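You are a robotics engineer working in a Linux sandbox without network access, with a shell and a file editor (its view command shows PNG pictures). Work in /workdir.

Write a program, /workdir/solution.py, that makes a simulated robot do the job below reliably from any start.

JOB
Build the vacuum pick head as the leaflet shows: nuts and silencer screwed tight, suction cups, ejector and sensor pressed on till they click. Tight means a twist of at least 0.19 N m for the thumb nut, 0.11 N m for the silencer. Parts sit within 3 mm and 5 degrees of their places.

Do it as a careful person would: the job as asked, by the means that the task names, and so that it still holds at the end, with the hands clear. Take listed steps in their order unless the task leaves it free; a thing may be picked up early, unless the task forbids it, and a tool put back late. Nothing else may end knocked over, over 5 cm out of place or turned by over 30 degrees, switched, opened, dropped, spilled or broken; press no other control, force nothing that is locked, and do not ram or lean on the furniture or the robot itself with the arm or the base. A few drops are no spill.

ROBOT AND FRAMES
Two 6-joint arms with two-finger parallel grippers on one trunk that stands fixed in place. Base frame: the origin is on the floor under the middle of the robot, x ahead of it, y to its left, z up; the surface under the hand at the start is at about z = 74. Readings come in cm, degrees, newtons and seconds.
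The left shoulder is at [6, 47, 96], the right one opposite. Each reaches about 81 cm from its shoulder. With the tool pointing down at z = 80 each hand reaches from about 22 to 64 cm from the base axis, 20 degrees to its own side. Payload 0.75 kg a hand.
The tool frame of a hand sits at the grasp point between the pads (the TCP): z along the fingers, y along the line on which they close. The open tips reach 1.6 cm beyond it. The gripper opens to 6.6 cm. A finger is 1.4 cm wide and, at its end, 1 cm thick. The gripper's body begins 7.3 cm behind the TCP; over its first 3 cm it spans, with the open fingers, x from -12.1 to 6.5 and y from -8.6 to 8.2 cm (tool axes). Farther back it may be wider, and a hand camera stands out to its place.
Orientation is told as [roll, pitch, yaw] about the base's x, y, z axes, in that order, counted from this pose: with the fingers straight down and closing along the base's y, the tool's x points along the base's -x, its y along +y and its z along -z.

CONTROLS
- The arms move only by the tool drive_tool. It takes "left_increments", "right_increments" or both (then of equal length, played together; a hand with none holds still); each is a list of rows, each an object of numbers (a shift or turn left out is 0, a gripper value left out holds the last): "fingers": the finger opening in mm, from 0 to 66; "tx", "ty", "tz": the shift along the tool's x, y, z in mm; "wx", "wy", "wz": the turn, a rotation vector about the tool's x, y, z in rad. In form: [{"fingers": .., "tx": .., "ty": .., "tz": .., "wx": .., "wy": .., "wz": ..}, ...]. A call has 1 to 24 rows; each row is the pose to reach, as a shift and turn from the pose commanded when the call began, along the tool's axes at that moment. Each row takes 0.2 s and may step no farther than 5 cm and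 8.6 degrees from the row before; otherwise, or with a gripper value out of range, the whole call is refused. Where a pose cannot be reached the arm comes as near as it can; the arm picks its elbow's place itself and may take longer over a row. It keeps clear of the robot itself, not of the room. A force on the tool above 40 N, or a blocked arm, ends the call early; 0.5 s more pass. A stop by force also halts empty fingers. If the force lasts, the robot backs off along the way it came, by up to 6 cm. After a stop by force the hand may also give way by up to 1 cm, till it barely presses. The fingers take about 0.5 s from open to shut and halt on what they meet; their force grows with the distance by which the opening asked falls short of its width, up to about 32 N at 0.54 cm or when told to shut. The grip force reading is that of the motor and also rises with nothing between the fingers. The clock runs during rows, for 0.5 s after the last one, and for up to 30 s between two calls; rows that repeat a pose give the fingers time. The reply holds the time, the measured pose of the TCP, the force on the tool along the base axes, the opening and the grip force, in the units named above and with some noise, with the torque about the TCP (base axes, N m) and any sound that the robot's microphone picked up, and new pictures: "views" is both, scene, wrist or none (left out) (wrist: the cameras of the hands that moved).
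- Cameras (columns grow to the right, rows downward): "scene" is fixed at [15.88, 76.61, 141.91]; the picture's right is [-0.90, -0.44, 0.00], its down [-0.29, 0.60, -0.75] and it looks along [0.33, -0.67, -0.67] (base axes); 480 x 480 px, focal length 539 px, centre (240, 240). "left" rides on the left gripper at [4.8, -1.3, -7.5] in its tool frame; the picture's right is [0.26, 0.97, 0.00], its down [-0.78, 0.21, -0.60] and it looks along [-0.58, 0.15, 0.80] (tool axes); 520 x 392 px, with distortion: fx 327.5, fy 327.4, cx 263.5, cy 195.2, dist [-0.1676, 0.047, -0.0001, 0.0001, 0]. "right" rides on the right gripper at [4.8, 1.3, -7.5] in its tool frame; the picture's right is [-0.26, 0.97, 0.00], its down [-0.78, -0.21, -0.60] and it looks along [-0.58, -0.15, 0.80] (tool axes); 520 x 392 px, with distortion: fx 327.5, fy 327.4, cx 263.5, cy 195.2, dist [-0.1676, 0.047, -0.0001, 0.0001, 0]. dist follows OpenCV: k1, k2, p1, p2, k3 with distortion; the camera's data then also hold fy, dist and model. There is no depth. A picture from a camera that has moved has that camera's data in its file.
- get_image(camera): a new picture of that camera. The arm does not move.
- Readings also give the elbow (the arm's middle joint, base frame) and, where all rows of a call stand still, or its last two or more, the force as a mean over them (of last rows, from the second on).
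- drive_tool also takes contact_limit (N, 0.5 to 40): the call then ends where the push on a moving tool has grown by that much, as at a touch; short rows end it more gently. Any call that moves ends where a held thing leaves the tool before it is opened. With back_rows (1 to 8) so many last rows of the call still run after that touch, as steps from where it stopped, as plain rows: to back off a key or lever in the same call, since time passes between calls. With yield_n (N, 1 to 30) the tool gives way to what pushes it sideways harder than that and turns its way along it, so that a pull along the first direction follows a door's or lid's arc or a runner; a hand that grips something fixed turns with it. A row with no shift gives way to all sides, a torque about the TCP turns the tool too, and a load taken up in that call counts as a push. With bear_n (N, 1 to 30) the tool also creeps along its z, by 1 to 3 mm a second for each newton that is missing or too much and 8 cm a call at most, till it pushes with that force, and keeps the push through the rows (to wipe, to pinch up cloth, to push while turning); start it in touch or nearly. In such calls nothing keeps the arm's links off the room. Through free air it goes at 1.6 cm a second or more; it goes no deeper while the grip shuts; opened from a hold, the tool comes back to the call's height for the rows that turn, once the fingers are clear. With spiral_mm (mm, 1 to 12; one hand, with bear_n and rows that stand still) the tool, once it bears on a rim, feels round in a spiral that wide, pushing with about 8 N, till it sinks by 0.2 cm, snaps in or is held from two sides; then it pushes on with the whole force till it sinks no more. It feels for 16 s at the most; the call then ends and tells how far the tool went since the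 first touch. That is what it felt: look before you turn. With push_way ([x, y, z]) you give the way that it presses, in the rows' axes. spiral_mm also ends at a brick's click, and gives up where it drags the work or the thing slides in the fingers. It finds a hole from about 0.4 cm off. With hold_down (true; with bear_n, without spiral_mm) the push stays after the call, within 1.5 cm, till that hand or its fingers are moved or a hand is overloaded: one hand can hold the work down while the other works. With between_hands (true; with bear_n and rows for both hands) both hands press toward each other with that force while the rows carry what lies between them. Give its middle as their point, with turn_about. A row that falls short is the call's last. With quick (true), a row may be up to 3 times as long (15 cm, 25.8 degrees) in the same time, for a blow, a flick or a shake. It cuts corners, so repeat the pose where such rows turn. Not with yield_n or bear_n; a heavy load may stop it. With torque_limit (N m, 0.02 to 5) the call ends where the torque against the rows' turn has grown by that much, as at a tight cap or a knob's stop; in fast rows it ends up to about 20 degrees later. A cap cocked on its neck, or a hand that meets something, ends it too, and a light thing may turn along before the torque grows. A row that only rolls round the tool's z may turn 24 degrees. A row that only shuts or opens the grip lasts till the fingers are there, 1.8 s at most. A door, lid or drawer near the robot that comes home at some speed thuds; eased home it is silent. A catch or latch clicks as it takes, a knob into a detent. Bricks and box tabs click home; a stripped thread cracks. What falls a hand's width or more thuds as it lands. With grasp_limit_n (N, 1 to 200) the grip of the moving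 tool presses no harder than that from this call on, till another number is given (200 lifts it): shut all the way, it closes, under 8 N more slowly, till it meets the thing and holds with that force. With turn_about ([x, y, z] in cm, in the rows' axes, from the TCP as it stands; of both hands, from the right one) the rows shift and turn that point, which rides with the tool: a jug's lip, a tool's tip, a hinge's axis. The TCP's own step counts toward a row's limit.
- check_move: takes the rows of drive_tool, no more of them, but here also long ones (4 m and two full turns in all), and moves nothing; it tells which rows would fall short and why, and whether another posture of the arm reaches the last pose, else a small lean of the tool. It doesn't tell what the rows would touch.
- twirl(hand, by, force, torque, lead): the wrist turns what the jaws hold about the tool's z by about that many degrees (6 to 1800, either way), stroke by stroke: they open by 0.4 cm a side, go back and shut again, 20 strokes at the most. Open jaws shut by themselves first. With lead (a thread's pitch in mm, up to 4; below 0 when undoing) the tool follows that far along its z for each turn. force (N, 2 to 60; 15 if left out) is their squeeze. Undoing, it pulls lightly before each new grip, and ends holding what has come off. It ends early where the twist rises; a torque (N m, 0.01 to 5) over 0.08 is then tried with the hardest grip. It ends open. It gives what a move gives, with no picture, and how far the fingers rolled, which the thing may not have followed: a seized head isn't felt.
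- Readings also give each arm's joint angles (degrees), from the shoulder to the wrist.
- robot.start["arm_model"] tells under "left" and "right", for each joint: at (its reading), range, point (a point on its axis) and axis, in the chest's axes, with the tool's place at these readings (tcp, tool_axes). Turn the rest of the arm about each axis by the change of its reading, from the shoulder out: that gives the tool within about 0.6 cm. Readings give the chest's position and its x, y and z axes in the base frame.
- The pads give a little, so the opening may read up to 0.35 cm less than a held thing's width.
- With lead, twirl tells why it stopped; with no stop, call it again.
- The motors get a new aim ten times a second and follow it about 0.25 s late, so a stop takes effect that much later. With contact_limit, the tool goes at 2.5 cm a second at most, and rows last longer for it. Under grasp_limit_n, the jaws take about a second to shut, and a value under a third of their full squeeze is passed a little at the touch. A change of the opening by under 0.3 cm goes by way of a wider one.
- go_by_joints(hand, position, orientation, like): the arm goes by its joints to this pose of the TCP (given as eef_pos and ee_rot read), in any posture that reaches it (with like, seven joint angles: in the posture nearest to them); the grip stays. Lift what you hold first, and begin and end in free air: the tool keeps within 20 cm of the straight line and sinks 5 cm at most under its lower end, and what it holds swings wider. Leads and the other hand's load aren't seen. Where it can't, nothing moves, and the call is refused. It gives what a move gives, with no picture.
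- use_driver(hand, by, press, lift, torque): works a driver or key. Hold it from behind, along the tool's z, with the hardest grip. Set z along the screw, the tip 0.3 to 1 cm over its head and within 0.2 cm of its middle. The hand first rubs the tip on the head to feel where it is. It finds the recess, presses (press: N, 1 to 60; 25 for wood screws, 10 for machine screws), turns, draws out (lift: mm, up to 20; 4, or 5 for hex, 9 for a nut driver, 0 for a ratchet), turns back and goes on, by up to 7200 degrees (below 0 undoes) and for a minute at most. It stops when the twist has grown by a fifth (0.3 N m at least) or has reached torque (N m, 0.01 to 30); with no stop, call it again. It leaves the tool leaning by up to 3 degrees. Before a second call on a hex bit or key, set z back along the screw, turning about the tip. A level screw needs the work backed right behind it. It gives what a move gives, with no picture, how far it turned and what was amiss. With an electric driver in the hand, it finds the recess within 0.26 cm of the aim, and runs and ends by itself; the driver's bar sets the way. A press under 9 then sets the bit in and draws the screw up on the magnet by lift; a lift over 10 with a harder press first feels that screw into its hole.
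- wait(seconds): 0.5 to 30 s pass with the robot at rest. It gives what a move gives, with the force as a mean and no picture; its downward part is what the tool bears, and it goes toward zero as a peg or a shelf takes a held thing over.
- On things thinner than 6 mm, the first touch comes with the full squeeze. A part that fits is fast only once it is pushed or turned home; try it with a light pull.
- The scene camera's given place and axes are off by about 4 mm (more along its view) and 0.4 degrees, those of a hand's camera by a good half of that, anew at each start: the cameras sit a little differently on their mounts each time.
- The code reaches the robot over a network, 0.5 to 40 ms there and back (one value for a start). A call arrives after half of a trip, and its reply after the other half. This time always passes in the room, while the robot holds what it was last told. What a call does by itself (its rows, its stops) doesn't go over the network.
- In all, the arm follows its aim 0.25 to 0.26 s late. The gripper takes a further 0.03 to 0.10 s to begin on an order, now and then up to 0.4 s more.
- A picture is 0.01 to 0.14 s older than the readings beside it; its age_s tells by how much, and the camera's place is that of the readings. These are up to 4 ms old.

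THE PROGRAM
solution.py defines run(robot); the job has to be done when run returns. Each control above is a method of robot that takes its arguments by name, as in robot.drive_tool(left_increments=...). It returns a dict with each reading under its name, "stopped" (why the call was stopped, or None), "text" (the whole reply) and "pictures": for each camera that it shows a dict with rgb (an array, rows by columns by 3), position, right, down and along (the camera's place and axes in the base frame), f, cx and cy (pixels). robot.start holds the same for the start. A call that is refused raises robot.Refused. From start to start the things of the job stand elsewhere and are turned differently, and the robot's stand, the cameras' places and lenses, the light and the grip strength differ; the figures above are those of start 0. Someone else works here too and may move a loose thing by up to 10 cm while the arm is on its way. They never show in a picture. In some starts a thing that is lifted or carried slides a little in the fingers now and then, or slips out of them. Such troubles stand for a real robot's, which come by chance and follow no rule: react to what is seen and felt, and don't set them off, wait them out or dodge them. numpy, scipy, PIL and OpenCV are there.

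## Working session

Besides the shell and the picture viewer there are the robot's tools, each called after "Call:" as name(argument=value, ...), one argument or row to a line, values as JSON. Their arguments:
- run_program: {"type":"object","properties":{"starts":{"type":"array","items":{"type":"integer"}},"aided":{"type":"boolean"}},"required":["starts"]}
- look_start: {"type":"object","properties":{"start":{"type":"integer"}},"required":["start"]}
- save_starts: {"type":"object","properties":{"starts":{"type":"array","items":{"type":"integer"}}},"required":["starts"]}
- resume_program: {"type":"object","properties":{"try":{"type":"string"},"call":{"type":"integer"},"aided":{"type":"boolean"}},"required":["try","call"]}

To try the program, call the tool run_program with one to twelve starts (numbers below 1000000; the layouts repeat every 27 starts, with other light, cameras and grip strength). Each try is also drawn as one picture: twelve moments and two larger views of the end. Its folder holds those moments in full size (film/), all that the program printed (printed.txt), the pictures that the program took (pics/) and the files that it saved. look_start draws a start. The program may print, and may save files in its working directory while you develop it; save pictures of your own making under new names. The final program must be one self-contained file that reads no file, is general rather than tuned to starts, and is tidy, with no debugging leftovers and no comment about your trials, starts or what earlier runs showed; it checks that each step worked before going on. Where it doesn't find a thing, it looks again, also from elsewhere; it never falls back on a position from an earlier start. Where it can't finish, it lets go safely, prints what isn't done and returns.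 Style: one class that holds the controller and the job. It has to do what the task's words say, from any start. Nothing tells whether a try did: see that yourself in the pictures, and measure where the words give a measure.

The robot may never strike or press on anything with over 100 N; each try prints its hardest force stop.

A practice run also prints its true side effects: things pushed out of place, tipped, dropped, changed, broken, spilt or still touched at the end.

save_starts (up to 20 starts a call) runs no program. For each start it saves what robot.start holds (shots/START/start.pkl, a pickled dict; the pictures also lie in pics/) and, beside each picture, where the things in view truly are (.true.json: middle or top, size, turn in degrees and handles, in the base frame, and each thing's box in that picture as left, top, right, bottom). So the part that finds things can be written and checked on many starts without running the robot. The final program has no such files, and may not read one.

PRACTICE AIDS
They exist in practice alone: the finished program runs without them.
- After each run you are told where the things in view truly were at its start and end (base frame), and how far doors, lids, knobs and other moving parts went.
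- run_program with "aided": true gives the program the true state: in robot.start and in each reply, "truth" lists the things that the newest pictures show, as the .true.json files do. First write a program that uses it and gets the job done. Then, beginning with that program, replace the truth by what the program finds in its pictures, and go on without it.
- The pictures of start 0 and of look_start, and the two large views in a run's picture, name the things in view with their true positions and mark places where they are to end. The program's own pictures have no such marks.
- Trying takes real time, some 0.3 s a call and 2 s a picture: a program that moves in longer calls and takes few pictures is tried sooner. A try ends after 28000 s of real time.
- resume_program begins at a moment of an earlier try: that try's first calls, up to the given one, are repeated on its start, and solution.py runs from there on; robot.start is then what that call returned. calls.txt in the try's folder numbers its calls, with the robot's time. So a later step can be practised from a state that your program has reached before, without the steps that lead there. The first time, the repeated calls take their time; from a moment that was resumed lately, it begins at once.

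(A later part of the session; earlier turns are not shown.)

```bash
cd /workdir && cat src/a_base.py src/b_vision.py
```

```text
"""Builds the vacuum pick head with two soft arms, guided by their wrist cameras.

Lengths are in cm and angles in radians. Poses are 4 x 4 matrices in the base frame; small
motions are 6-vectors (turn, shift).
"""
from dataclasses import dataclass, replace
from functools import lru_cache, partial
from itertools import product

import cv2
import numpy as np
from scipy.spatial.transform import Rotation

DEG = np.pi / 180
HANDS = ("left", "right")
SIDE = {"left": 1, "right": -1}
TABLE = 74.0
UP = np.array([0.0, 0.0, 1.0])
TOOL_DOWN = np.diag([-1.0, 1.0, -1.0, 1.0])


# ---------------------------------------------------------------------------- rigid motions

def shift(x=0.0, y=0.0, z=0.0):
    pose = np.eye(4)
    pose[:3, 3] = x, y, z
    return pose


def turn(x=0.0, y=0.0, z=0.0):
    """The pose that turns by the rotation vector (x, y, z)."""
    pose = np.eye(4)
    pose[:3, :3] = cv2.Rodrigues(np.array([x, y, z], float))[0]
    return pose


def motion(vector):
    pose = turn(*vector[:3])
    pose[:3, 3] = vector[3:]
    return pose


def vector_of(pose):
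    return np.r_[Rotation.from_matrix(pose[:3, :3]).as_rotvec(), pose[:3, 3]]


def inverse(pose):
    result = np.eye(4)
    result[:3, :3] = pose[:3, :3].T
    result[:3, 3] = -pose[:3, :3].T @ pose[:3, 3]
    return result


def carry(pose, points):
    return np.asarray(points, float) @ pose[:3, :3].T + pose[:3, 3]


def carry_all(poses, points):
    """The points as each of many poses carries them."""
    return points @ np.swapaxes(poses[..., :3, :3], -1, -2) + poses[..., None, :3, 3]


def adjoint(pose):
    """Maps a small motion in the axes of the pose to the same motion in its parent's axes."""
    result = np.zeros((6, 6))
    result[:3, :3] = result[3:, 3:] = pose[:3, :3]
    result[3:, :3] = np.cross(pose[:3, 3], pose[:3, :3].T).T
    return result


def norm(vectors):
    return np.linalg.norm(vectors, axis=-1)


def unit(vectors):
    vectors = np.asarray(vectors, float)
    return vectors / np.maximum(norm(vectors), 1e-12)[..., None]


def wrap(angle):  #D
    return (angle + np.pi) % (2 * np.pi) - np.pi  #D
  #D
  #D
def excess(values, limit):
    return np.maximum(values - limit, 0)


def bearing(vector):
    return np.arctan2(vector[1], vector[0])


def angle_between(a, b):
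    return np.arccos(np.clip(np.dot(unit(a), unit(b)), -1, 1))


def swing(a, b):
    """The least turn that takes the direction a to the direction b."""
    return turn(*unit(np.cross(a, b)) * angle_between(a, b))


def flat_pose(x, y, yaw, z=TABLE):
    return shift(x, y, z) @ turn(z=yaw)


def flat_poses(places):
    """Poses on the table for an array whose last axis holds x, y and yaw."""
    x, y, yaw = np.moveaxis(places, -1, 0)
    poses = np.tile(shift(z=TABLE), (*x.shape, 1, 1))
    poses[..., 0, 0] = poses[..., 1, 1] = np.cos(yaw)
    poses[..., 1, 0], poses[..., 0, 1] = np.sin(yaw), -np.sin(yaw)
    poses[..., 0, 3], poses[..., 1, 3] = x, y
    return poses


def firmness(turns, shifts):
    """The information matrix of a pose known to these standard deviations."""
    return np.diag(1 / np.r_[np.broadcast_to(turns, 3), np.broadcast_to(shifts, 3)] ** 2)


def leaning_tool(x, y, z, yaw=0.0, lean=0.0):
    """A tool pose whose fingers point down, and ahead by the lean."""
    return flat_pose(x, y, yaw, z) @ turn(y=-lean) @ TOOL_DOWN


# ---------------------------------------------------------------------------- arm kinematics

UPPER_ARM, FOREARM, HAND_LENGTH, ELBOW_BEND = 30.59, 30.0, 19.98, 11.31 * DEG
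UPRIGHT_REACH = 58.5
FLANGE = turn(y=-np.pi / 2) @ TOOL_DOWN
JOINT_LOW = np.array([-130, -60, 28, -125, 14, -165]) * DEG
JOINT_HIGH = np.array([130, 68.5, 150, 125, 122, 165]) * DEG
JOINT_STIFFNESS = np.array([210, 460, 400, 60, 100, 24]) / DEG
SMALLEST_TRIM = np.array([0.025, 0.08, 0.08, 0.08, 0.08, 0.2]) * DEG


def arm_chain(shoulder, joints):
    """The tool's pose, and each joint's small motion per radian as a column, in base axes."""
    base = shift(*shoulder) @ turn(z=joints[0])
    elbow = base @ turn(y=joints[1] + ELBOW_BEND) @ shift(z=UPPER_ARM)
    wrist = elbow @ turn(y=joints[2] - ELBOW_BEND - np.pi / 2) @ shift(FOREARM) @ turn(joints[3])
    hand = wrist @ turn(y=joints[4]) @ turn(joints[5])
    links = ((base, 2), (base, 1), (elbow, 1), (wrist, 0), (wrist, 1), (hand, 0))
    axes = np.array([link[:3, column] for link, column in links])
    points = np.array([link[:3, 3] for link, _ in links])
    return hand @ shift(HAND_LENGTH) @ FLANGE, np.c_[axes, np.cross(points, axes)].T


def arm_joints(shoulder, tools):
    """The joints, elbow up and wrist bent down, for one or many tool poses; NaN out of reach."""
    x, y, z = np.moveaxis(tools[..., :3, 3] - HAND_LENGTH * tools[..., :3, 2] - shoulder, -1, 0)
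    azimuth, radius = np.arctan2(y, x), np.hypot(x, y)
    span = np.hypot(radius, z)
    cosine = (UPPER_ARM ** 2 + span ** 2 - FOREARM ** 2) / (2 * UPPER_ARM * span)
    upper = np.arctan2(z, radius) + np.arccos(np.where(cosine < 1, cosine, np.nan))
    lower = np.arctan2(z - UPPER_ARM * np.sin(upper), radius - UPPER_ARM * np.cos(upper))
    ahead = np.stack([np.cos(azimuth) * np.cos(lower), np.sin(azimuth) * np.cos(lower),
                      np.sin(lower)], -1)
    across = np.stack([-np.sin(azimuth), np.cos(azimuth), 0 * azimuth], -1)
    hand = np.stack([ahead, across, np.cross(ahead, across)], -2) @ tools[..., :3, :3]
    hand = hand @ FLANGE[:3, :3].T
    return np.stack([azimuth, np.pi / 2 - upper - ELBOW_BEND, upper + ELBOW_BEND - lower,
                     np.arctan2(hand[..., 1, 0], -hand[..., 2, 0]),
                     np.arccos(np.clip(hand[..., 0, 0], -1, 1)),
                     np.arctan2(hand[..., 0, 1], hand[..., 0, 2])], -1)


def joint_lead(joints, rising):
    """How far a joint's command must lead it, against friction and sag, to keep it moving."""
    radius = UPPER_ARM * np.sin(joints[1] + ELBOW_BEND) + FOREARM * np.sin(joints[1] + joints[2])
    return DEG * np.where(rising, [0.12, -0.1, 0.35, 0.12, 0.15, 0.15],
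                          [-0.12, -0.1 - 0.048 * radius, -0.35, -0.12, -0.15, -0.15])

# ---------------------------------------------------------------------------- pictures

BRIGHTER = np.array([0.58, 0.58, 0.58])
BLUER = np.array([-0.8, 0.0, 0.6])
ANY_STEP = np.zeros(3)


@dataclass
class Shot:
    """A picture with the table's grey scaled to 1, and the state of the arm that took it."""
    rgb: np.ndarray
    lens: tuple
    camera: np.ndarray
    hidden: np.ndarray
    hand: str = None
    joints: np.ndarray = None
    reading: np.ndarray = None
    gap: float = 0.0


@dataclass
class Fit:
    """A model's pose, what the edges tell of it, and what share and number of them match."""
    pose: np.ndarray
    information: np.ndarray
    share: float = 0.0
    count: int = 0


def project(lens, points):
    """Pixels of points given in the camera's axes; far off the picture for those out of view."""
    fx, fy, cx, cy, k1, k2 = lens
    plane = points[..., :2] / np.maximum(points[..., 2:], 0.2)
    square = np.minimum((plane ** 2).sum(-1, keepdims=True), 2.0)
    return plane * (1 + k1 * square + k2 * square ** 2) * (fx, fy) + (cx, cy)


def sight_lines(lens, pixels):
    fx, fy, cx, cy, k1, k2 = lens
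    plane = bent = (np.asarray(pixels, float) - (cx, cy)) / (fx, fy)
    for _ in range(10):
        square = (plane ** 2).sum(-1, keepdims=True)
        plane = bent / (1 + k1 * square + k2 * square ** 2)
    return np.concatenate([plane, np.ones_like(plane[..., :1])], -1)


def pixels_of(shot, points):
    return project(shot.lens, carry(inverse(shot.camera), points))


def on_level(shot, pixels, z):
    """Where the lines of sight through these pixels meet the level z."""
    lines = sight_lines(shot.lens, pixels) @ shot.camera[:3, :3].T
    eye = shot.camera[:3, 3]
    return eye + lines * (z - eye[2]) / np.minimum(lines[..., 2:], -1e-3)


def sample(image, pixels, outside=0.0):
    """The image's values at an (n, m, 2) array of pixels."""
    return cv2.remap(image, pixels.astype(np.float32), None, cv2.INTER_LINEAR,
                     borderMode=cv2.BORDER_CONSTANT, borderValue=(outside,) * 3)


def paint_hull(mask, pixels, value=1):
    corners = np.clip(pixels * 8, -2e4, 2e4).astype(np.int32)
    cv2.fillConvexPoly(mask, cv2.convexHull(corners), value, shift=3)


def grown(mask, pixels):
    return cv2.dilate(mask, np.ones((2 * pixels + 1,) * 2, np.uint8))


def top_view(shot, low, high, z, step):
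    """The picture redrawn as a map of the level z, indexed [x, y], and where it is known."""
    x, y = np.meshgrid(np.arange(low[0], high[0], step), np.arange(low[1], high[1], step),
                       indexing="ij")
    pixels = pixels_of(shot, np.stack([x, y, np.full_like(x, z)], -1))
    return sample(shot.rgb, pixels), sample(shot.hidden, pixels, 1) == 0


def trace_edges(shot, seen, tangents, steps, reach):
    """Looks for the picture's edge across each model edge, within reach pixels.

    Going to the left of its tangent, as seen by the camera, an edge must show the given step in
    colour. Returns the pixels found, the normals, which were in view and which were found.
    """
    pixels = project(shot.lens, seen)
    along = unit(project(shot.lens, seen + 0.01 * tangents) - pixels)
    normals = np.c_[along[:, 1], -along[:, 0]]
    pitch = max(0.5, reach / 12)
    offsets = np.arange(-round(reach / pitch) - 3, round(reach / pitch) + 4) * pitch
    track = pixels[:, None] + offsets[:, None] * normals[:, None]
    colours = sum(sample(shot.rgb, track + side * along[:, None]) for side in (-1, 0, 1)) / 3
    covered = sample(shot.hidden, track, 1) > 0
    change = colours[:, 4:] - colours[:, :-4]
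    strength = norm(change)
    wrong = np.einsum("nsc,nc->ns", change, steps) < 0.15 * strength * norm(steps)[:, None]
    middle = strength[:, 1:-1]
    peak = (middle >= strength[:, :-2]) & (middle > strength[:, 2:]) & (middle > 0.035)
    peak &= ~(wrong[:, 1:-1] | covered[:, 1:-5] | covered[:, 5:-1])
    merit = peak * np.sqrt(middle) * np.exp(-0.7 * (offsets[3:-3] / reach) ** 2)
    best, rows = merit.argmax(1), np.arange(len(seen))
    before, at, after = (strength[rows, best + i] for i in range(3))
    fine = 0.5 * (before - after) / np.minimum(before - 2 * at + after, -1e-9)
    found = pixels + (offsets[best + 3] + pitch * fine)[:, None] * normals
    centre = len(offsets) // 2
    in_view = ~covered[:, centre - 2:centre + 3].any(1) & (seen[:, 2] > 1)
    return found, normals, in_view, in_view & peak[rows, best]


def match_edges(shot, edges_of, pose, reach):
    """The model points that have a picture edge near them, those edges, and how many are in view."""
    local = inverse(shot.camera) @ pose
    points, tangents, steps = edges_of(shot, pose)
    if not len(points):
        return points, points[:, :2], points[:, :2], 0
    found, normals, in_view, good = trace_edges(
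        shot, carry(local, points), tangents @ local[:3, :3].T, steps, reach)
    return points[good], found[good], normals[good], in_view.sum()


def fit_model(shots, edges_of, guess, prior, reaches):
    """Moves a model till its edges lie on those of the pictures.

    edges_of(shot, pose) gives the points, tangents and colour steps of the edges that a shot
    would show; prior is the information that ties the pose to the guess.
    """
    fit = Fit(guess, np.zeros((6, 6)))
    for reach in reaches:
        matches = [match_edges(shot, edges_of, fit.pose, reach) for shot in shots]
        scale = max(0.4, reach / 4)
        for _ in range(3):
            fit.information, counts = np.zeros((6, 6)), []
            pull = -prior @ vector_of(inverse(guess) @ fit.pose)
            for shot, (points, found, normals, _) in zip(shots, matches):
                local = inverse(shot.camera) @ fit.pose
                seen = carry(local, points)
                pixels = project(shot.lens, seen)
                misses = ((found - pixels) * normals).sum(1)
                nudged = project(shot.lens, seen + 1e-3 * local[:3, :3].T[:, None])
                slopes = ((nudged - pixels) * normals).sum(2).T / 1e-3
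                slopes = np.c_[np.cross(points, slopes), slopes]
                weights = 1 / (scale ** 2 + misses ** 2)
                fit.information += slopes.T @ (slopes * weights[:, None])
                pull += slopes.T @ (weights * misses)
                allowed = 0.45 + 0.2 * reach + 0.025 * shot.lens[0] / norm(seen)
                counts.append(int((np.abs(misses) < allowed).sum()))
            fit.pose = fit.pose @ motion(np.linalg.solve(fit.information + prior, pull))
        fit.count = sum(counts)
        fit.share = np.mean([count / max(match[3], 20) for count, match in zip(counts, matches)])
    return fit


def line_edge(start, end, step, spacing=0.5):
    start, end = np.asarray(start, float), np.asarray(end, float)
    count = max(2, int(norm(end - start) / spacing))
    points = start + (end - start) * (np.arange(count)[:, None] + 1) / (count + 1)
    return points, np.tile(unit(end - start), (count, 1)), np.tile(step, (count, 1))


def circle_edge(centre, radius, step, count=20):
    """A level circle; step is the change of colour into it, seen from above."""
    angles = np.arange(count) * 2 * np.pi / count
    spokes = np.c_[np.cos(angles), np.sin(angles), np.zeros(count)]
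    return np.add(centre, radius * spokes), np.cross(UP, spokes), np.tile(step, (count, 1))


def rectangle_edges(low, high, z, step, spacing=0.5):
    corners = [(low[0], low[1], z), (high[0], low[1], z), (high[0], high[1], z),
               (low[0], high[1], z)]
    return [line_edge(corners[i - 1], corners[i], step, spacing) for i in range(4)]


def joined(edges):
    return tuple(np.concatenate(column) for column in zip(*edges))


def chosen(edges, which):
    return tuple(column[which] for column in edges)
```

```bash
cd /workdir && cat src/c_parts.py
```

```text
# ---------------------------------------------------------------------------- shapes

@dataclass(frozen=True, eq=False)
class Solid:
    """A box, or a cylinder about its z."""
    pose: np.ndarray
    half: np.ndarray
    is_round: bool = False


@dataclass(frozen=True, eq=False)
class Kind:
    """A sort of thing. Its frame lies at the middle of its underside, z up as it is mounted.

    solids are the room it takes. Its outline is that of a profile of (radius, z) corners turned
    about z, or of boxes, and shows the tint above the height plug. Marks are dark spots on its
    top and underside. A grip is (x, y, z, turn about z, width); symmetry is the number of turns
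    about z that leave it the same.
    """
    name: str
    solids: tuple
    profile: tuple = ()
    boxes: tuple = ()
    tint: tuple = (0.0, 0.0, 0.0)
    plug: float = 0.0
    top_marks: tuple = ()
    under_marks: tuple = ()
    grips: tuple = ()
    symmetry: int = 24
    most_lean: float = 150.0
    lying: tuple = (90,)


@dataclass(eq=False)
class Thing:
    kind: Kind
    pose: np.ndarray
    merit: float = 1.0


@dataclass(frozen=True, eq=False)
class Seat:
    """A part's place on the body, and how far above that it meets the mouth of its seat.

    It has entered once it has sunk by depth. It is made fast by a push of up to click newtons, or
    else by so many turns and a twist.
    """
    kind: Kind
    pose: np.ndarray
    travel: float
    depth: float = 0.35
    click: float = 0.0
    twist: float = 0.0
    turns: float = 0.0


def block(low, high):
    return Solid(shift(*np.add(low, high) / 2), np.subtract(high, low) / 2)


def post(x, y, radius, top):
    return Solid(shift(x, y, top / 2), np.array([radius, radius, top / 2]), True)


def turned(name, profile, grip, width, **more):
    radius, height = np.max(profile, 0)
    return Kind(name, (post(0, 0, radius, height),), profile, grips=((0, 0, grip, 0, width),),
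                **more)


def hole(x, y, z, radius, count=20):
    return circle_edge((x, y, z), radius, -BRIGHTER, count)


def rim(z, radius):
    return circle_edge((0, 0, z), radius, ANY_STEP)


PLATE = ((-14.5, -5.65, 0.0), (14.5, 5.65, 0.6))
BAR = ((-14.0, -4.6, 0.6), (14.0, -1.0, 2.6))
BLOCK = ((-7.5, 1.6, 0.6), (7.5, 5.0, 2.45))
BAR_Y, BLOCK_Y, WASHER_TOP, STUD_TOP = -2.8, 3.3, 2.93, 4.8
PORT_XS, STUD_XS = (-7.5, -2.5, 2.5, 7.5), (-12.4, 12.4)
EJECTOR_X, SENSOR_X = -5.5, 5.5
HOUSING = ((-1.35, -1.05, 0.97), (1.35, 1.05, 3.26))
STRIP_BOX = ((-13.7, -1.4, 0.0), (13.7, 1.4, 0.8))
STEM_TRAY = ((-9.8, -5.5, 0.0), (9.8, 5.5, 0.6))
FITTING_TRAY = ((-8.5, -5.5, 0.0), (8.5, 5.5, 0.6))
REST_BOXES = (((-4.4, -2.0, 0.0), (4.4, 2.0, 0.3)), ((-5.6, -2.8, 0.0), (-4.4, 2.8, 1.2)),
              ((4.4, -2.8, 0.0), (5.6, 2.8, 1.2)))

BODY = Kind("body", (block(*PLATE), block(*BAR), block(*BLOCK),
                     *(post(x, BAR_Y, 0.35, STUD_TOP) for x in STUD_XS)),
            grips=tuple((x, BAR_Y, 1.8, face, 3.6) for x in (-10, -5, 0, 5, 10) for face in (0, 180)),
            symmetry=1, most_lean=45)
BODY_BUT_BAR = replace(BODY, solids=BODY.solids[:1] + BODY.solids[2:])
STEM = turned("stem", ((0.55, 0), (0.55, 1.2), (0.95, 1.2), (0.95, 1.45), (0.6, 1.45), (0.6, 4.4),
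                       (0.32, 4.7), (0.3, 5.1), (0.15, 5.2)), 3.2, 1.2, tint=(0.55, 0.25, -0.8),
              lying=(97,), most_lean=105)
CUP = turned("cup", ((0.78, 0), (0.78, 0.65), (1.12, 0.97), (0.88, 1.24), (1.18, 1.85),
                     (1.18, 1.9)), 1.4, 2.3, tint=(-0.65, 0.75, -0.1),
             under_marks=(hole(0, 0, 0, 0.3), rim(0, 0.75)), lying=(88, 70))
NUT = turned("nut", ((0.6, 0), (0.6, 0.4), (1.27, 0.4), (1.27, 1.5)), 0.95, 2.5,
             top_marks=(hole(0, 0, 1.5, 0.32, 30),), under_marks=(hole(0, 0, 0, 0.32, 30), rim(0, 0.6)),
             lying=(90, 40))
SILENCER = turned("silencer", ((0.45, 0), (0.45, 0.7), (1.25, 0.7), (1.25, 4.25), (1.05, 4.5)),
                  3.0, 2.5, top_marks=(rim(4.5, 1.05),), under_marks=(rim(0, 0.45),))
EJECTOR = turned("ejector", ((0.55, 0), (0.55, 1.35), (0.95, 1.35), (0.94, 3.0), (0.8, 3.2)),
                 2.4, 1.9, tint=(0.8, -0.25, -0.55), plug=1.35, under_marks=(hole(0, 0, 0, 0.55),))
SENSOR = Kind("sensor", (block((-1.4, -1.1, 0), (1.4, 1.1, 3.3)),),
              boxes=(HOUSING, ((-0.58, -0.39, 0), (0.58, 0.39, 0.97))), tint=(0.5, 0.3, -0.8),
              plug=0.97, top_marks=tuple(rectangle_edges((-1.05, -0.78), (1.05, 0.78), 3.3,
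                                                         -BRIGHTER, 0.15)),
              grips=((0, 0, 2.3, 0, 2.2), (0, 0, 2.3, 90, 2.8)), symmetry=2)
STRIP = Kind("strip", (block(*STRIP_BOX),), boxes=(STRIP_BOX,),
             top_marks=tuple(hole(x, 0, 0.8, 0.7 if x in PORT_XS else 0.37, 16)
                             for x in PORT_XS + STUD_XS),
             grips=tuple((x, 0, 0.5, 0, 2.8) for x in (0, -2, 2, -4.5, 4.5)), symmetry=2,
             most_lean=45, lying=())
STEM_STAND = Kind("stem stand", (block(*STEM_TRAY), *(post(x, 3, 1.05, 1.9) for x in PORT_XS),
                                 *(post(x, -3, 0.3, 1.4) for x in PORT_XS)),
                  boxes=(STEM_TRAY,), tint=-BRIGHTER,
                  top_marks=tuple(hole(x, 3, 1.9, 0.62) for x in PORT_XS))
FITTING_STAND = Kind("fitting stand", (block(*FITTING_TRAY), post(-5.7, 3, 1.05, 2.1),
                                       post(0, 3, 0.95, 1.6), block((4.4, 1.9, 0), (7, 4.1, 1.7)),
                                       *(post(x, -3, 0.3, 1.4) for x in (-2.9, 2.9))),
                     boxes=(FITTING_TRAY,), tint=-BRIGHTER,
                     top_marks=(hole(-5.7, 3, 2.1, 0.65), hole(0, 3, 1.5, 0.5),
                                hole(5.7, 3, 1.6, 0.6)))
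STRIP_REST = Kind("strip rest", tuple(block(*box) for box in REST_BOXES), boxes=REST_BOXES,
                  tint=-BRIGHTER)
STANDS = (STEM_STAND, FITTING_STAND, STRIP_REST)
BOARD = turn(-28 * DEG) @ shift(0, 4, 15)
LEAFLET = Kind("leaflet", (Solid(BOARD, np.array([21.3, 4.0, 15.3])),))
TRAYS = (STEM_STAND, FITTING_STAND)
PEDESTAL = Thing(Kind("pedestal", (block((-20, -36, -10), (18, 36, 11.5)),)), shift(z=TABLE))
UNSEEN = Kind("unseen", (block((-50, -70, 0), (30, 70, 9)), Solid(BOARD, np.array([70, 4.0, 15.3]))))

SEATS = (*(Seat(STEM, shift(x, BAR_Y, 1.4), 1.2) for x in PORT_XS),
         Seat(STRIP, shift(0, BAR_Y, WASHER_TOP), 3.67),
         *(Seat(NUT, shift(x, BAR_Y, 3.73), 1.07, 0.26, twist=0.19, turns=6) for x in STUD_XS),
         Seat(SILENCER, shift(0, BLOCK_Y, 1.75), 0.7, twist=0.11, turns=3),
         Seat(EJECTOR, shift(EJECTOR_X, BLOCK_Y, 1.1), 1.35, click=21),
         Seat(SENSOR, shift(SENSOR_X, BLOCK_Y, 1.55), 0.9, 0.3, click=21),
         *(Seat(CUP, shift(x, BAR_Y, 6.05), 0.55, 0.25, click=12) for x in PORT_XS))


def corners_of(solid):
    count = 12 if solid.is_round else 4
    angles = (np.arange(count) + 0.5) * 2 * np.pi / count
    ring = np.c_[np.cos(angles), np.sin(angles)] / np.cos(np.pi / count)
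    return carry(solid.pose, np.array([(x, y, z) for x, y in ring for z in (-1, 1)]) * solid.half)


def merit_of(thing):
    return thing.merit


def middle_of(thing):
    return (thing.pose @ thing.kind.solids[0].pose)[:3, 3]


def points_of(thing):
    """Points along the edges of a thing's main solid."""
    corners = carry(thing.pose, corners_of(thing.kind.solids[0]))
    return np.linspace(corners, np.roll(corners, 2, 0), 96 // len(corners) - 3, False).reshape(-1, 3)


def distance_to(solid, local):
    """How far points, given in a solid's own axes, lie outside it."""
    if solid.is_round:
        beyond = np.c_[norm(local[:, :2]), np.abs(local[:, 2])] - solid.half[1:]
    else:
        beyond = np.abs(local) - solid.half
    return norm(np.maximum(beyond, 0)) + np.minimum(beyond.max(-1), 0)


def room_at(things, points, most=8.0):
    """How far each point is from the nearest of the things, as far as most."""
    flat = np.reshape(points, (-1, 3))
    room = np.full(len(flat), most)
    low, high = flat.min(0, initial=1e3), flat.max(0, initial=-1e3)
    for thing in things:
        for solid in thing.kind.solids:
            pose = thing.pose @ solid.pose
            middle, extent = pose[:3, 3], np.abs(pose[:3, :3]) @ solid.half + most
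            if (middle + extent > low).all() and (middle - extent < high).all():
                near = np.flatnonzero(flat[:, 2] < middle[2] + extent[2])
                near = near[(np.abs(flat[near, :2] - middle[:2]) < extent[:2]).all(1)]
                apart = distance_to(solid, carry(inverse(pose), flat[near]))
                room[near] = np.minimum(room[near], apart)
    return room.reshape(np.shape(points)[:-1])


def silhouettes(shot, things):
    mask = np.zeros_like(shot.hidden)
    for thing in things:
        for solid in thing.kind.solids:
            corners = carry(inverse(shot.camera) @ thing.pose, corners_of(solid))
            if not solid.is_round:
                corners = np.linspace(corners[:, None], corners[None], 7).reshape(-1, 3)
            ahead = corners[corners[:, 2] > 0.5 * norm(corners[:, :2])]
            if len(ahead) > 2:
                paint_hull(mask, project(shot.lens, ahead))
    return mask


def masked(shot, things, margin=1):
    """The shot with these things hidden too."""
    return replace(shot, hidden=shot.hidden | grown(silhouettes(shot, things), margin))


# ---------------------------------------------------------------------------- edges of shapes

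def eye_of(shot, pose):
    return (inverse(pose) @ shot.camera)[:3, 3]


def behind_box(eye, points, box):
    """Which points the box hides from the eye."""
    rays = eye - points + 1e-9
    a, b = (np.add(box[0], 0.04) - points) / rays, (np.add(box[1], -0.04) - points) / rays
    leave = np.maximum(a, b).min(1)
    return (np.minimum(a, b).max(1) < leave) & (leave > 0)


@lru_cache
def rings_of(kind):
    return joined([circle_edge((0, 0, z), radius, kind.tint, int(12 + 30 * radius))
                   for radius, z in kind.profile])


def turned_outline(kind, eye):
    """The outline of a part that is round about its z, as seen from the eye."""
    radii, heights = np.array(kind.profile).T
    edges = [rings_of(kind)]
    for (r0, z0), (r1, z1) in zip(kind.profile, kind.profile[1:]):
        apart = r0 + (r1 - r0) * (eye[2] - z0) / max(z1 - z0, 1e-9)
        if z1 > z0 + 0.2 and abs(apart) < norm(eye[:2]):
            for side in (1, -1):
                spoke = turn(z=bearing(eye) + side * np.arccos(apart / norm(eye[:2])))[:3, 0]
                edges.append(line_edge(r0 * spoke + z0 * UP, r1 * spoke + z1 * UP, kind.tint, 0.15))
    points, tangents, steps = joined(edges)
    sight = unit(eye - points) + 1e-9
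    left = unit(np.cross(sight, tangents))
    inward = np.where((left * points)[:, :2].sum(1) < 0, 1, -1)[:, None]
    beside = points - 0.025 * inward * left
    nearest = -(beside * sight)[:, :2].sum(1) / norm(sight[:, :2]) ** 2
    along = np.c_[(heights - beside[:, 2:]) / sight[:, 2:], nearest]
    rays = beside[:, None] + along[..., None] * sight[:, None]
    widths = np.c_[np.tile(radii, (len(rays), 1)), np.interp(rays[:, -1, 2], heights, radii, 0, 0)]
    return chosen((points, tangents * inward, steps), (norm(rays[..., :2]) > widths).all(1))


def box_outline(box, eye, step):
    """The edges of a box that lie between a face turned to the eye and one turned away."""
    box, edges = np.array(box), []
    spacing = np.clip(np.ptp(box, axis=0).max() / 20, 0.15, 0.5)
    facing = np.array([eye < box[0], eye > box[1]])
    for axis in range(3):
        a, b = (axis + 1) % 3, (axis + 2) % 3
        for i, j in ((0, 0), (0, 1), (1, 0), (1, 1)):
            if facing[i, a] != facing[j, b]:
                ends = box.copy()
                ends[:, a], ends[:, b] = box[i, a], box[j, b]
                inward = np.cross(eye - ends[0], ends[1] - ends[0]) @ (box.mean(0) - ends[0])
                edges.append(line_edge(*ends[::1 if inward > 0 else -1], step, spacing))
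    return edges


def edges_of_kind(kind, shot, pose):
    """All that the shot would show of the edges of a thing in this pose."""
    eye = eye_of(shot, pose)
    edges = [turned_outline(kind, eye)] if kind.profile else [hole(0, 0, 0, 0, 0)]
    for box in kind.boxes:
        edges += box_outline(box, eye, kind.tint)
    points, tangents, steps = joined(edges)
    edges = [(points, tangents, steps * (points[:, 2:] >= kind.plug))]
    for marks, side in ((kind.top_marks, 1), (kind.under_marks, -1)):
        edges += [(points, side * tangents, steps) for points, tangents, steps in marks
                  if side * unit(eye - points[0])[2] > 0.3]
    edges = joined(edges)
    for box in kind.boxes:
        edges = chosen(edges, ~behind_box(eye, edges[0], box))
    return edges


@lru_cache
def body_edge_sets():
    """The edges along the top and the foot of bar and block, and those of the holes."""
    tops = (rectangle_edges(*BAR, BAR[1][2], BLUER)
            + rectangle_edges(*BLOCK, BLOCK[1][2], -BRIGHTER))
    feet = (rectangle_edges(*BAR, BAR[0][2], BLUER)
            + rectangle_edges(*BLOCK, BLOCK[0][2], -BRIGHTER))
    holes = [hole(x, BAR_Y, BAR[1][2], 0.63) for x in PORT_XS]
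    holes += [circle_edge((x, BAR_Y, WASHER_TOP), 0.8, ANY_STEP) for x in STUD_XS]
    holes += [hole(EJECTOR_X, BLOCK_Y, BLOCK[1][2], 0.65), hole(0, BLOCK_Y, BLOCK[1][2], 0.515)]
    return joined(tops), joined(feet), joined(holes)


def body_edges(shot, pose, details=True):
    """The body's outline in a shot; with details also its inner edges and holes."""
    eye = eye_of(shot, pose)
    tops, feet, holes = body_edge_sets()
    facing = (np.cross(tops[1], UP) * (eye - tops[0])).sum(1) > 0
    sets = [chosen(tops, ~facing), chosen(feet, facing)]
    if details:
        sets += [holes, chosen((tops[0], tops[1], 0 * tops[2]), facing)]
    edges = joined(sets)
    return chosen(edges, ~behind_box(eye, edges[0], BAR) & ~behind_box(eye, edges[0], BLOCK))


def about(pose, point, information):
    """Information given in base axes about a point, in the axes of a pose."""
    to_point = adjoint(shift(*-np.asarray(point)) @ pose)
    return to_point.T @ information @ to_point


def fit_thing(shots, kind, guess, prior, reaches, edges_of=edges_of_kind):
    """Fits a thing to the shots; the spin of a round part cannot be seen and is left alone."""
    no_spin = np.diag([0, 0, 1e8 * bool(kind.profile), 0, 0, 0])
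    return fit_model(shots, body_edges if kind is BODY else partial(edges_of, kind), guess,
                     prior + no_spin, reaches)


# ---------------------------------------------------------------------------- the gripper

FINGER_OUTLINE = (((1.539, 1.779, -2.0), (0.812, 0.213, 1.627)),
                  ((0.526, -0.007, 1.627), (-0.158, -0.013, 1.62)),
                  ((-0.158, -0.013, 1.62), (-2.206, 0.559, -4.0)))
FINGER_BLADE = np.array([(0.82, 0, 1.63), (0.82, 0.21, 1.63), (-0.16, 0, 1.63),
                         (-0.16, 0.2, 1.63), (1.95, 2.65, -4.0), (2.2, 0.2, -4.3),
                         (-3.2, 0.8, -6.7), (-3.2, 2.6, -6.7), (1.0, 2.6, -6.7)])
FINGER_KNUCKLE = np.array([(1.65 + 1.15 * np.cos(a), y, -4.9 + 1.15 * np.sin(a))
                           for a in np.arange(12) * np.pi / 6 for y in (0.45, 2.7)]
                          + [(x, y, -7.0) for x in (0.0, 2.2) for y in (0.6, 2.7)])
# Rows of z, lowest x, highest x and thickness.
FINGER_SECTIONS = np.array([(-7.3, -3.2, 2.4, 2.7), (-5.8, -2.9, 2.8, 2.7), (-4.5, -2.4, 2.8, 2.7),
                            (-3.2, -1.9, 1.9, 2.3), (-2.0, -1.5, 1.6, 1.8), (-1.0, -1.1, 1.35, 1.4),
                            (-0.2, -0.8, 1.2, 1.1), (0.5, -0.55, 1.05, 0.85),
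                            (1.1, -0.35, 0.95, 0.65), (1.62, -0.2, 0.85, 0.5)])
# Rows of x, y, z and radius: rail, camera, counterweight and wrist.
PALM_BALLS = np.array([(x, y, -8.7, 1.5) for x in (-1.0, 1.0) for y in np.linspace(-7.2, 7.2, 9)]
                      + [(5.3, y, -8.3, 1.4) for y in (-1.3, 0.0, 1.3)]
                      + [(x, y, -11.7, 2.3) for x in (-10.0, -7.0, -4.0) for y in (-0.8, 0.8)]
                      + [(-1.0, 0.0, z, 4.3) for z in (-13.0, -17.0, -21.0)])


def on_finger(points, gap, side):
    return np.add(points, (0, gap / 2, 0)) * (1, side, 1)


def finger_edges(shot, _):
    return joined([line_edge(*on_finger(ends, shot.gap, side)[::side], -BRIGHTER, 0.2)
                   for side in (1, -1) for ends in FINGER_OUTLINE])


def finger_mask(lens, shape, mount, gap, margin):
    mask = np.zeros(shape, np.uint8)
    for side in (1, -1):
        for piece in (FINGER_BLADE, FINGER_KNUCKLE):
            corners = carry(inverse(mount), on_finger(piece, gap, side))
            between = np.linspace(corners[:, None], corners[None], 5).reshape(-1, 3)
            paint_hull(mask, project(lens, between))
    return grown(mask, margin)


def edges_past_fingers(kind, shot, pose):
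    """The edges of a part between the fingers that these do not hide, all in the tool's axes."""
    edges = edges_of_kind(kind, shot, pose)
    points = carry(pose, edges[0])
    x, y, z = np.linspace(points, shot.camera[:3, 3], 40)[1:30].T
    low, high, thick = (np.interp(z, FINGER_SECTIONS[:, 0], column)
                        for column in FINGER_SECTIONS.T[1:])
    depth = np.abs(y) - shot.gap / 2
    inside = (z < 1.7) & (x > low) & (x < high + 0.05) & (depth > -0.03) & (depth < thick)
    return chosen(edges, ~inside.any(1))


def finger_points(narrow, wide):
    """Points round the room that the fingers take between these two openings."""
    return np.array([(x, side * y, z) for z, low, high, thick in FINGER_SECTIONS
                     for x in np.linspace(low, high, 2 + int((high - low) / 1.1))
                     for y in (narrow / 2, (narrow + wide) / 4 + thick / 2, wide / 2 + thick)
                     for side in (1, -1)])


def gripper_room(tools, narrow, wide, things, most, load=()):
    """For each tool pose, how far the gripper and its load's points stay off things and table."""
    fingers = np.vstack([finger_points(narrow, wide), np.reshape(load, (-1, 3))])
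    fingers, balls = carry_all(tools, fingers), carry_all(tools, PALM_BALLS[:, :3])
    fingers = np.minimum(room_at(things, fingers, most), fingers[..., 2] - TABLE + 0.2)
    balls = np.minimum(room_at(things, balls, most + 5), balls[..., 2] - TABLE)
    return np.minimum(fingers.min(-1), (balls - PALM_BALLS[:, 3] - 0.5).min(-1))


# ---------------------------------------------------------------------------- grasps

OPENING = 1.3


def spins_of(kind):
    return np.array([turn(z=2 * np.pi * i / kind.symmetry) for i in range(kind.symmetry)])


@lru_cache
def grasps_of(kind):
    """Tool poses in a part's frame, indexed [grasp, spin], with each grasp's width and cost.

    A grasp leans the tool about the line on which the fingers close, and has the part more or
    less deep between them. Spins that leave the part the same leave the grasp the same.
    """
    tools, widths, costs = [], [], []
    for x, y, z, face, width in kind.grips:
        for lean in np.arange(-kind.most_lean, kind.most_lean + 1, 7.5):
            for pinch in (0.5, 0.9, 1.25):
                tool = leaning_tool(x, y, z, face * DEG, lean * DEG) @ shift(z=-pinch)
                tools.append(spins_of(kind) @ tool)
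                widths.append(width)
                costs.append(0.6 * pinch + 0.003 * abs(lean) + 0.02 * x ** 2)
    return np.array(tools), np.array(widths), np.array(costs)


def seated(kind, held):
    """A part's pose in the tool's axes, once the flat pads have centred and aligned it."""
    faces = [turn(z=face * DEG + half)[:3, 1] for *_, face, _ in kind.grips for half in (0, np.pi)]
    across = held[1, :3] * (1, 1, 0) if kind.profile else max(faces, key=held[1, :3].dot)
    grip = np.array(kind.grips[0][:3])
    place = carry(held, grip) * (1, 0, 1)
    pose = held @ swing(across, held[1, :3])
    return shift(*place - carry(pose, grip)) @ pose


def level(part):
    """The pose that a part is grasped by: its own, or for a strip askew that of one lying flat."""
    if part.kind is STRIP and abs(part.pose[2, 1]) > 0.15:
        return flat_pose(*middle_of(part)[:2], bearing(part.pose[:3, 0]))
    return part.pose
```

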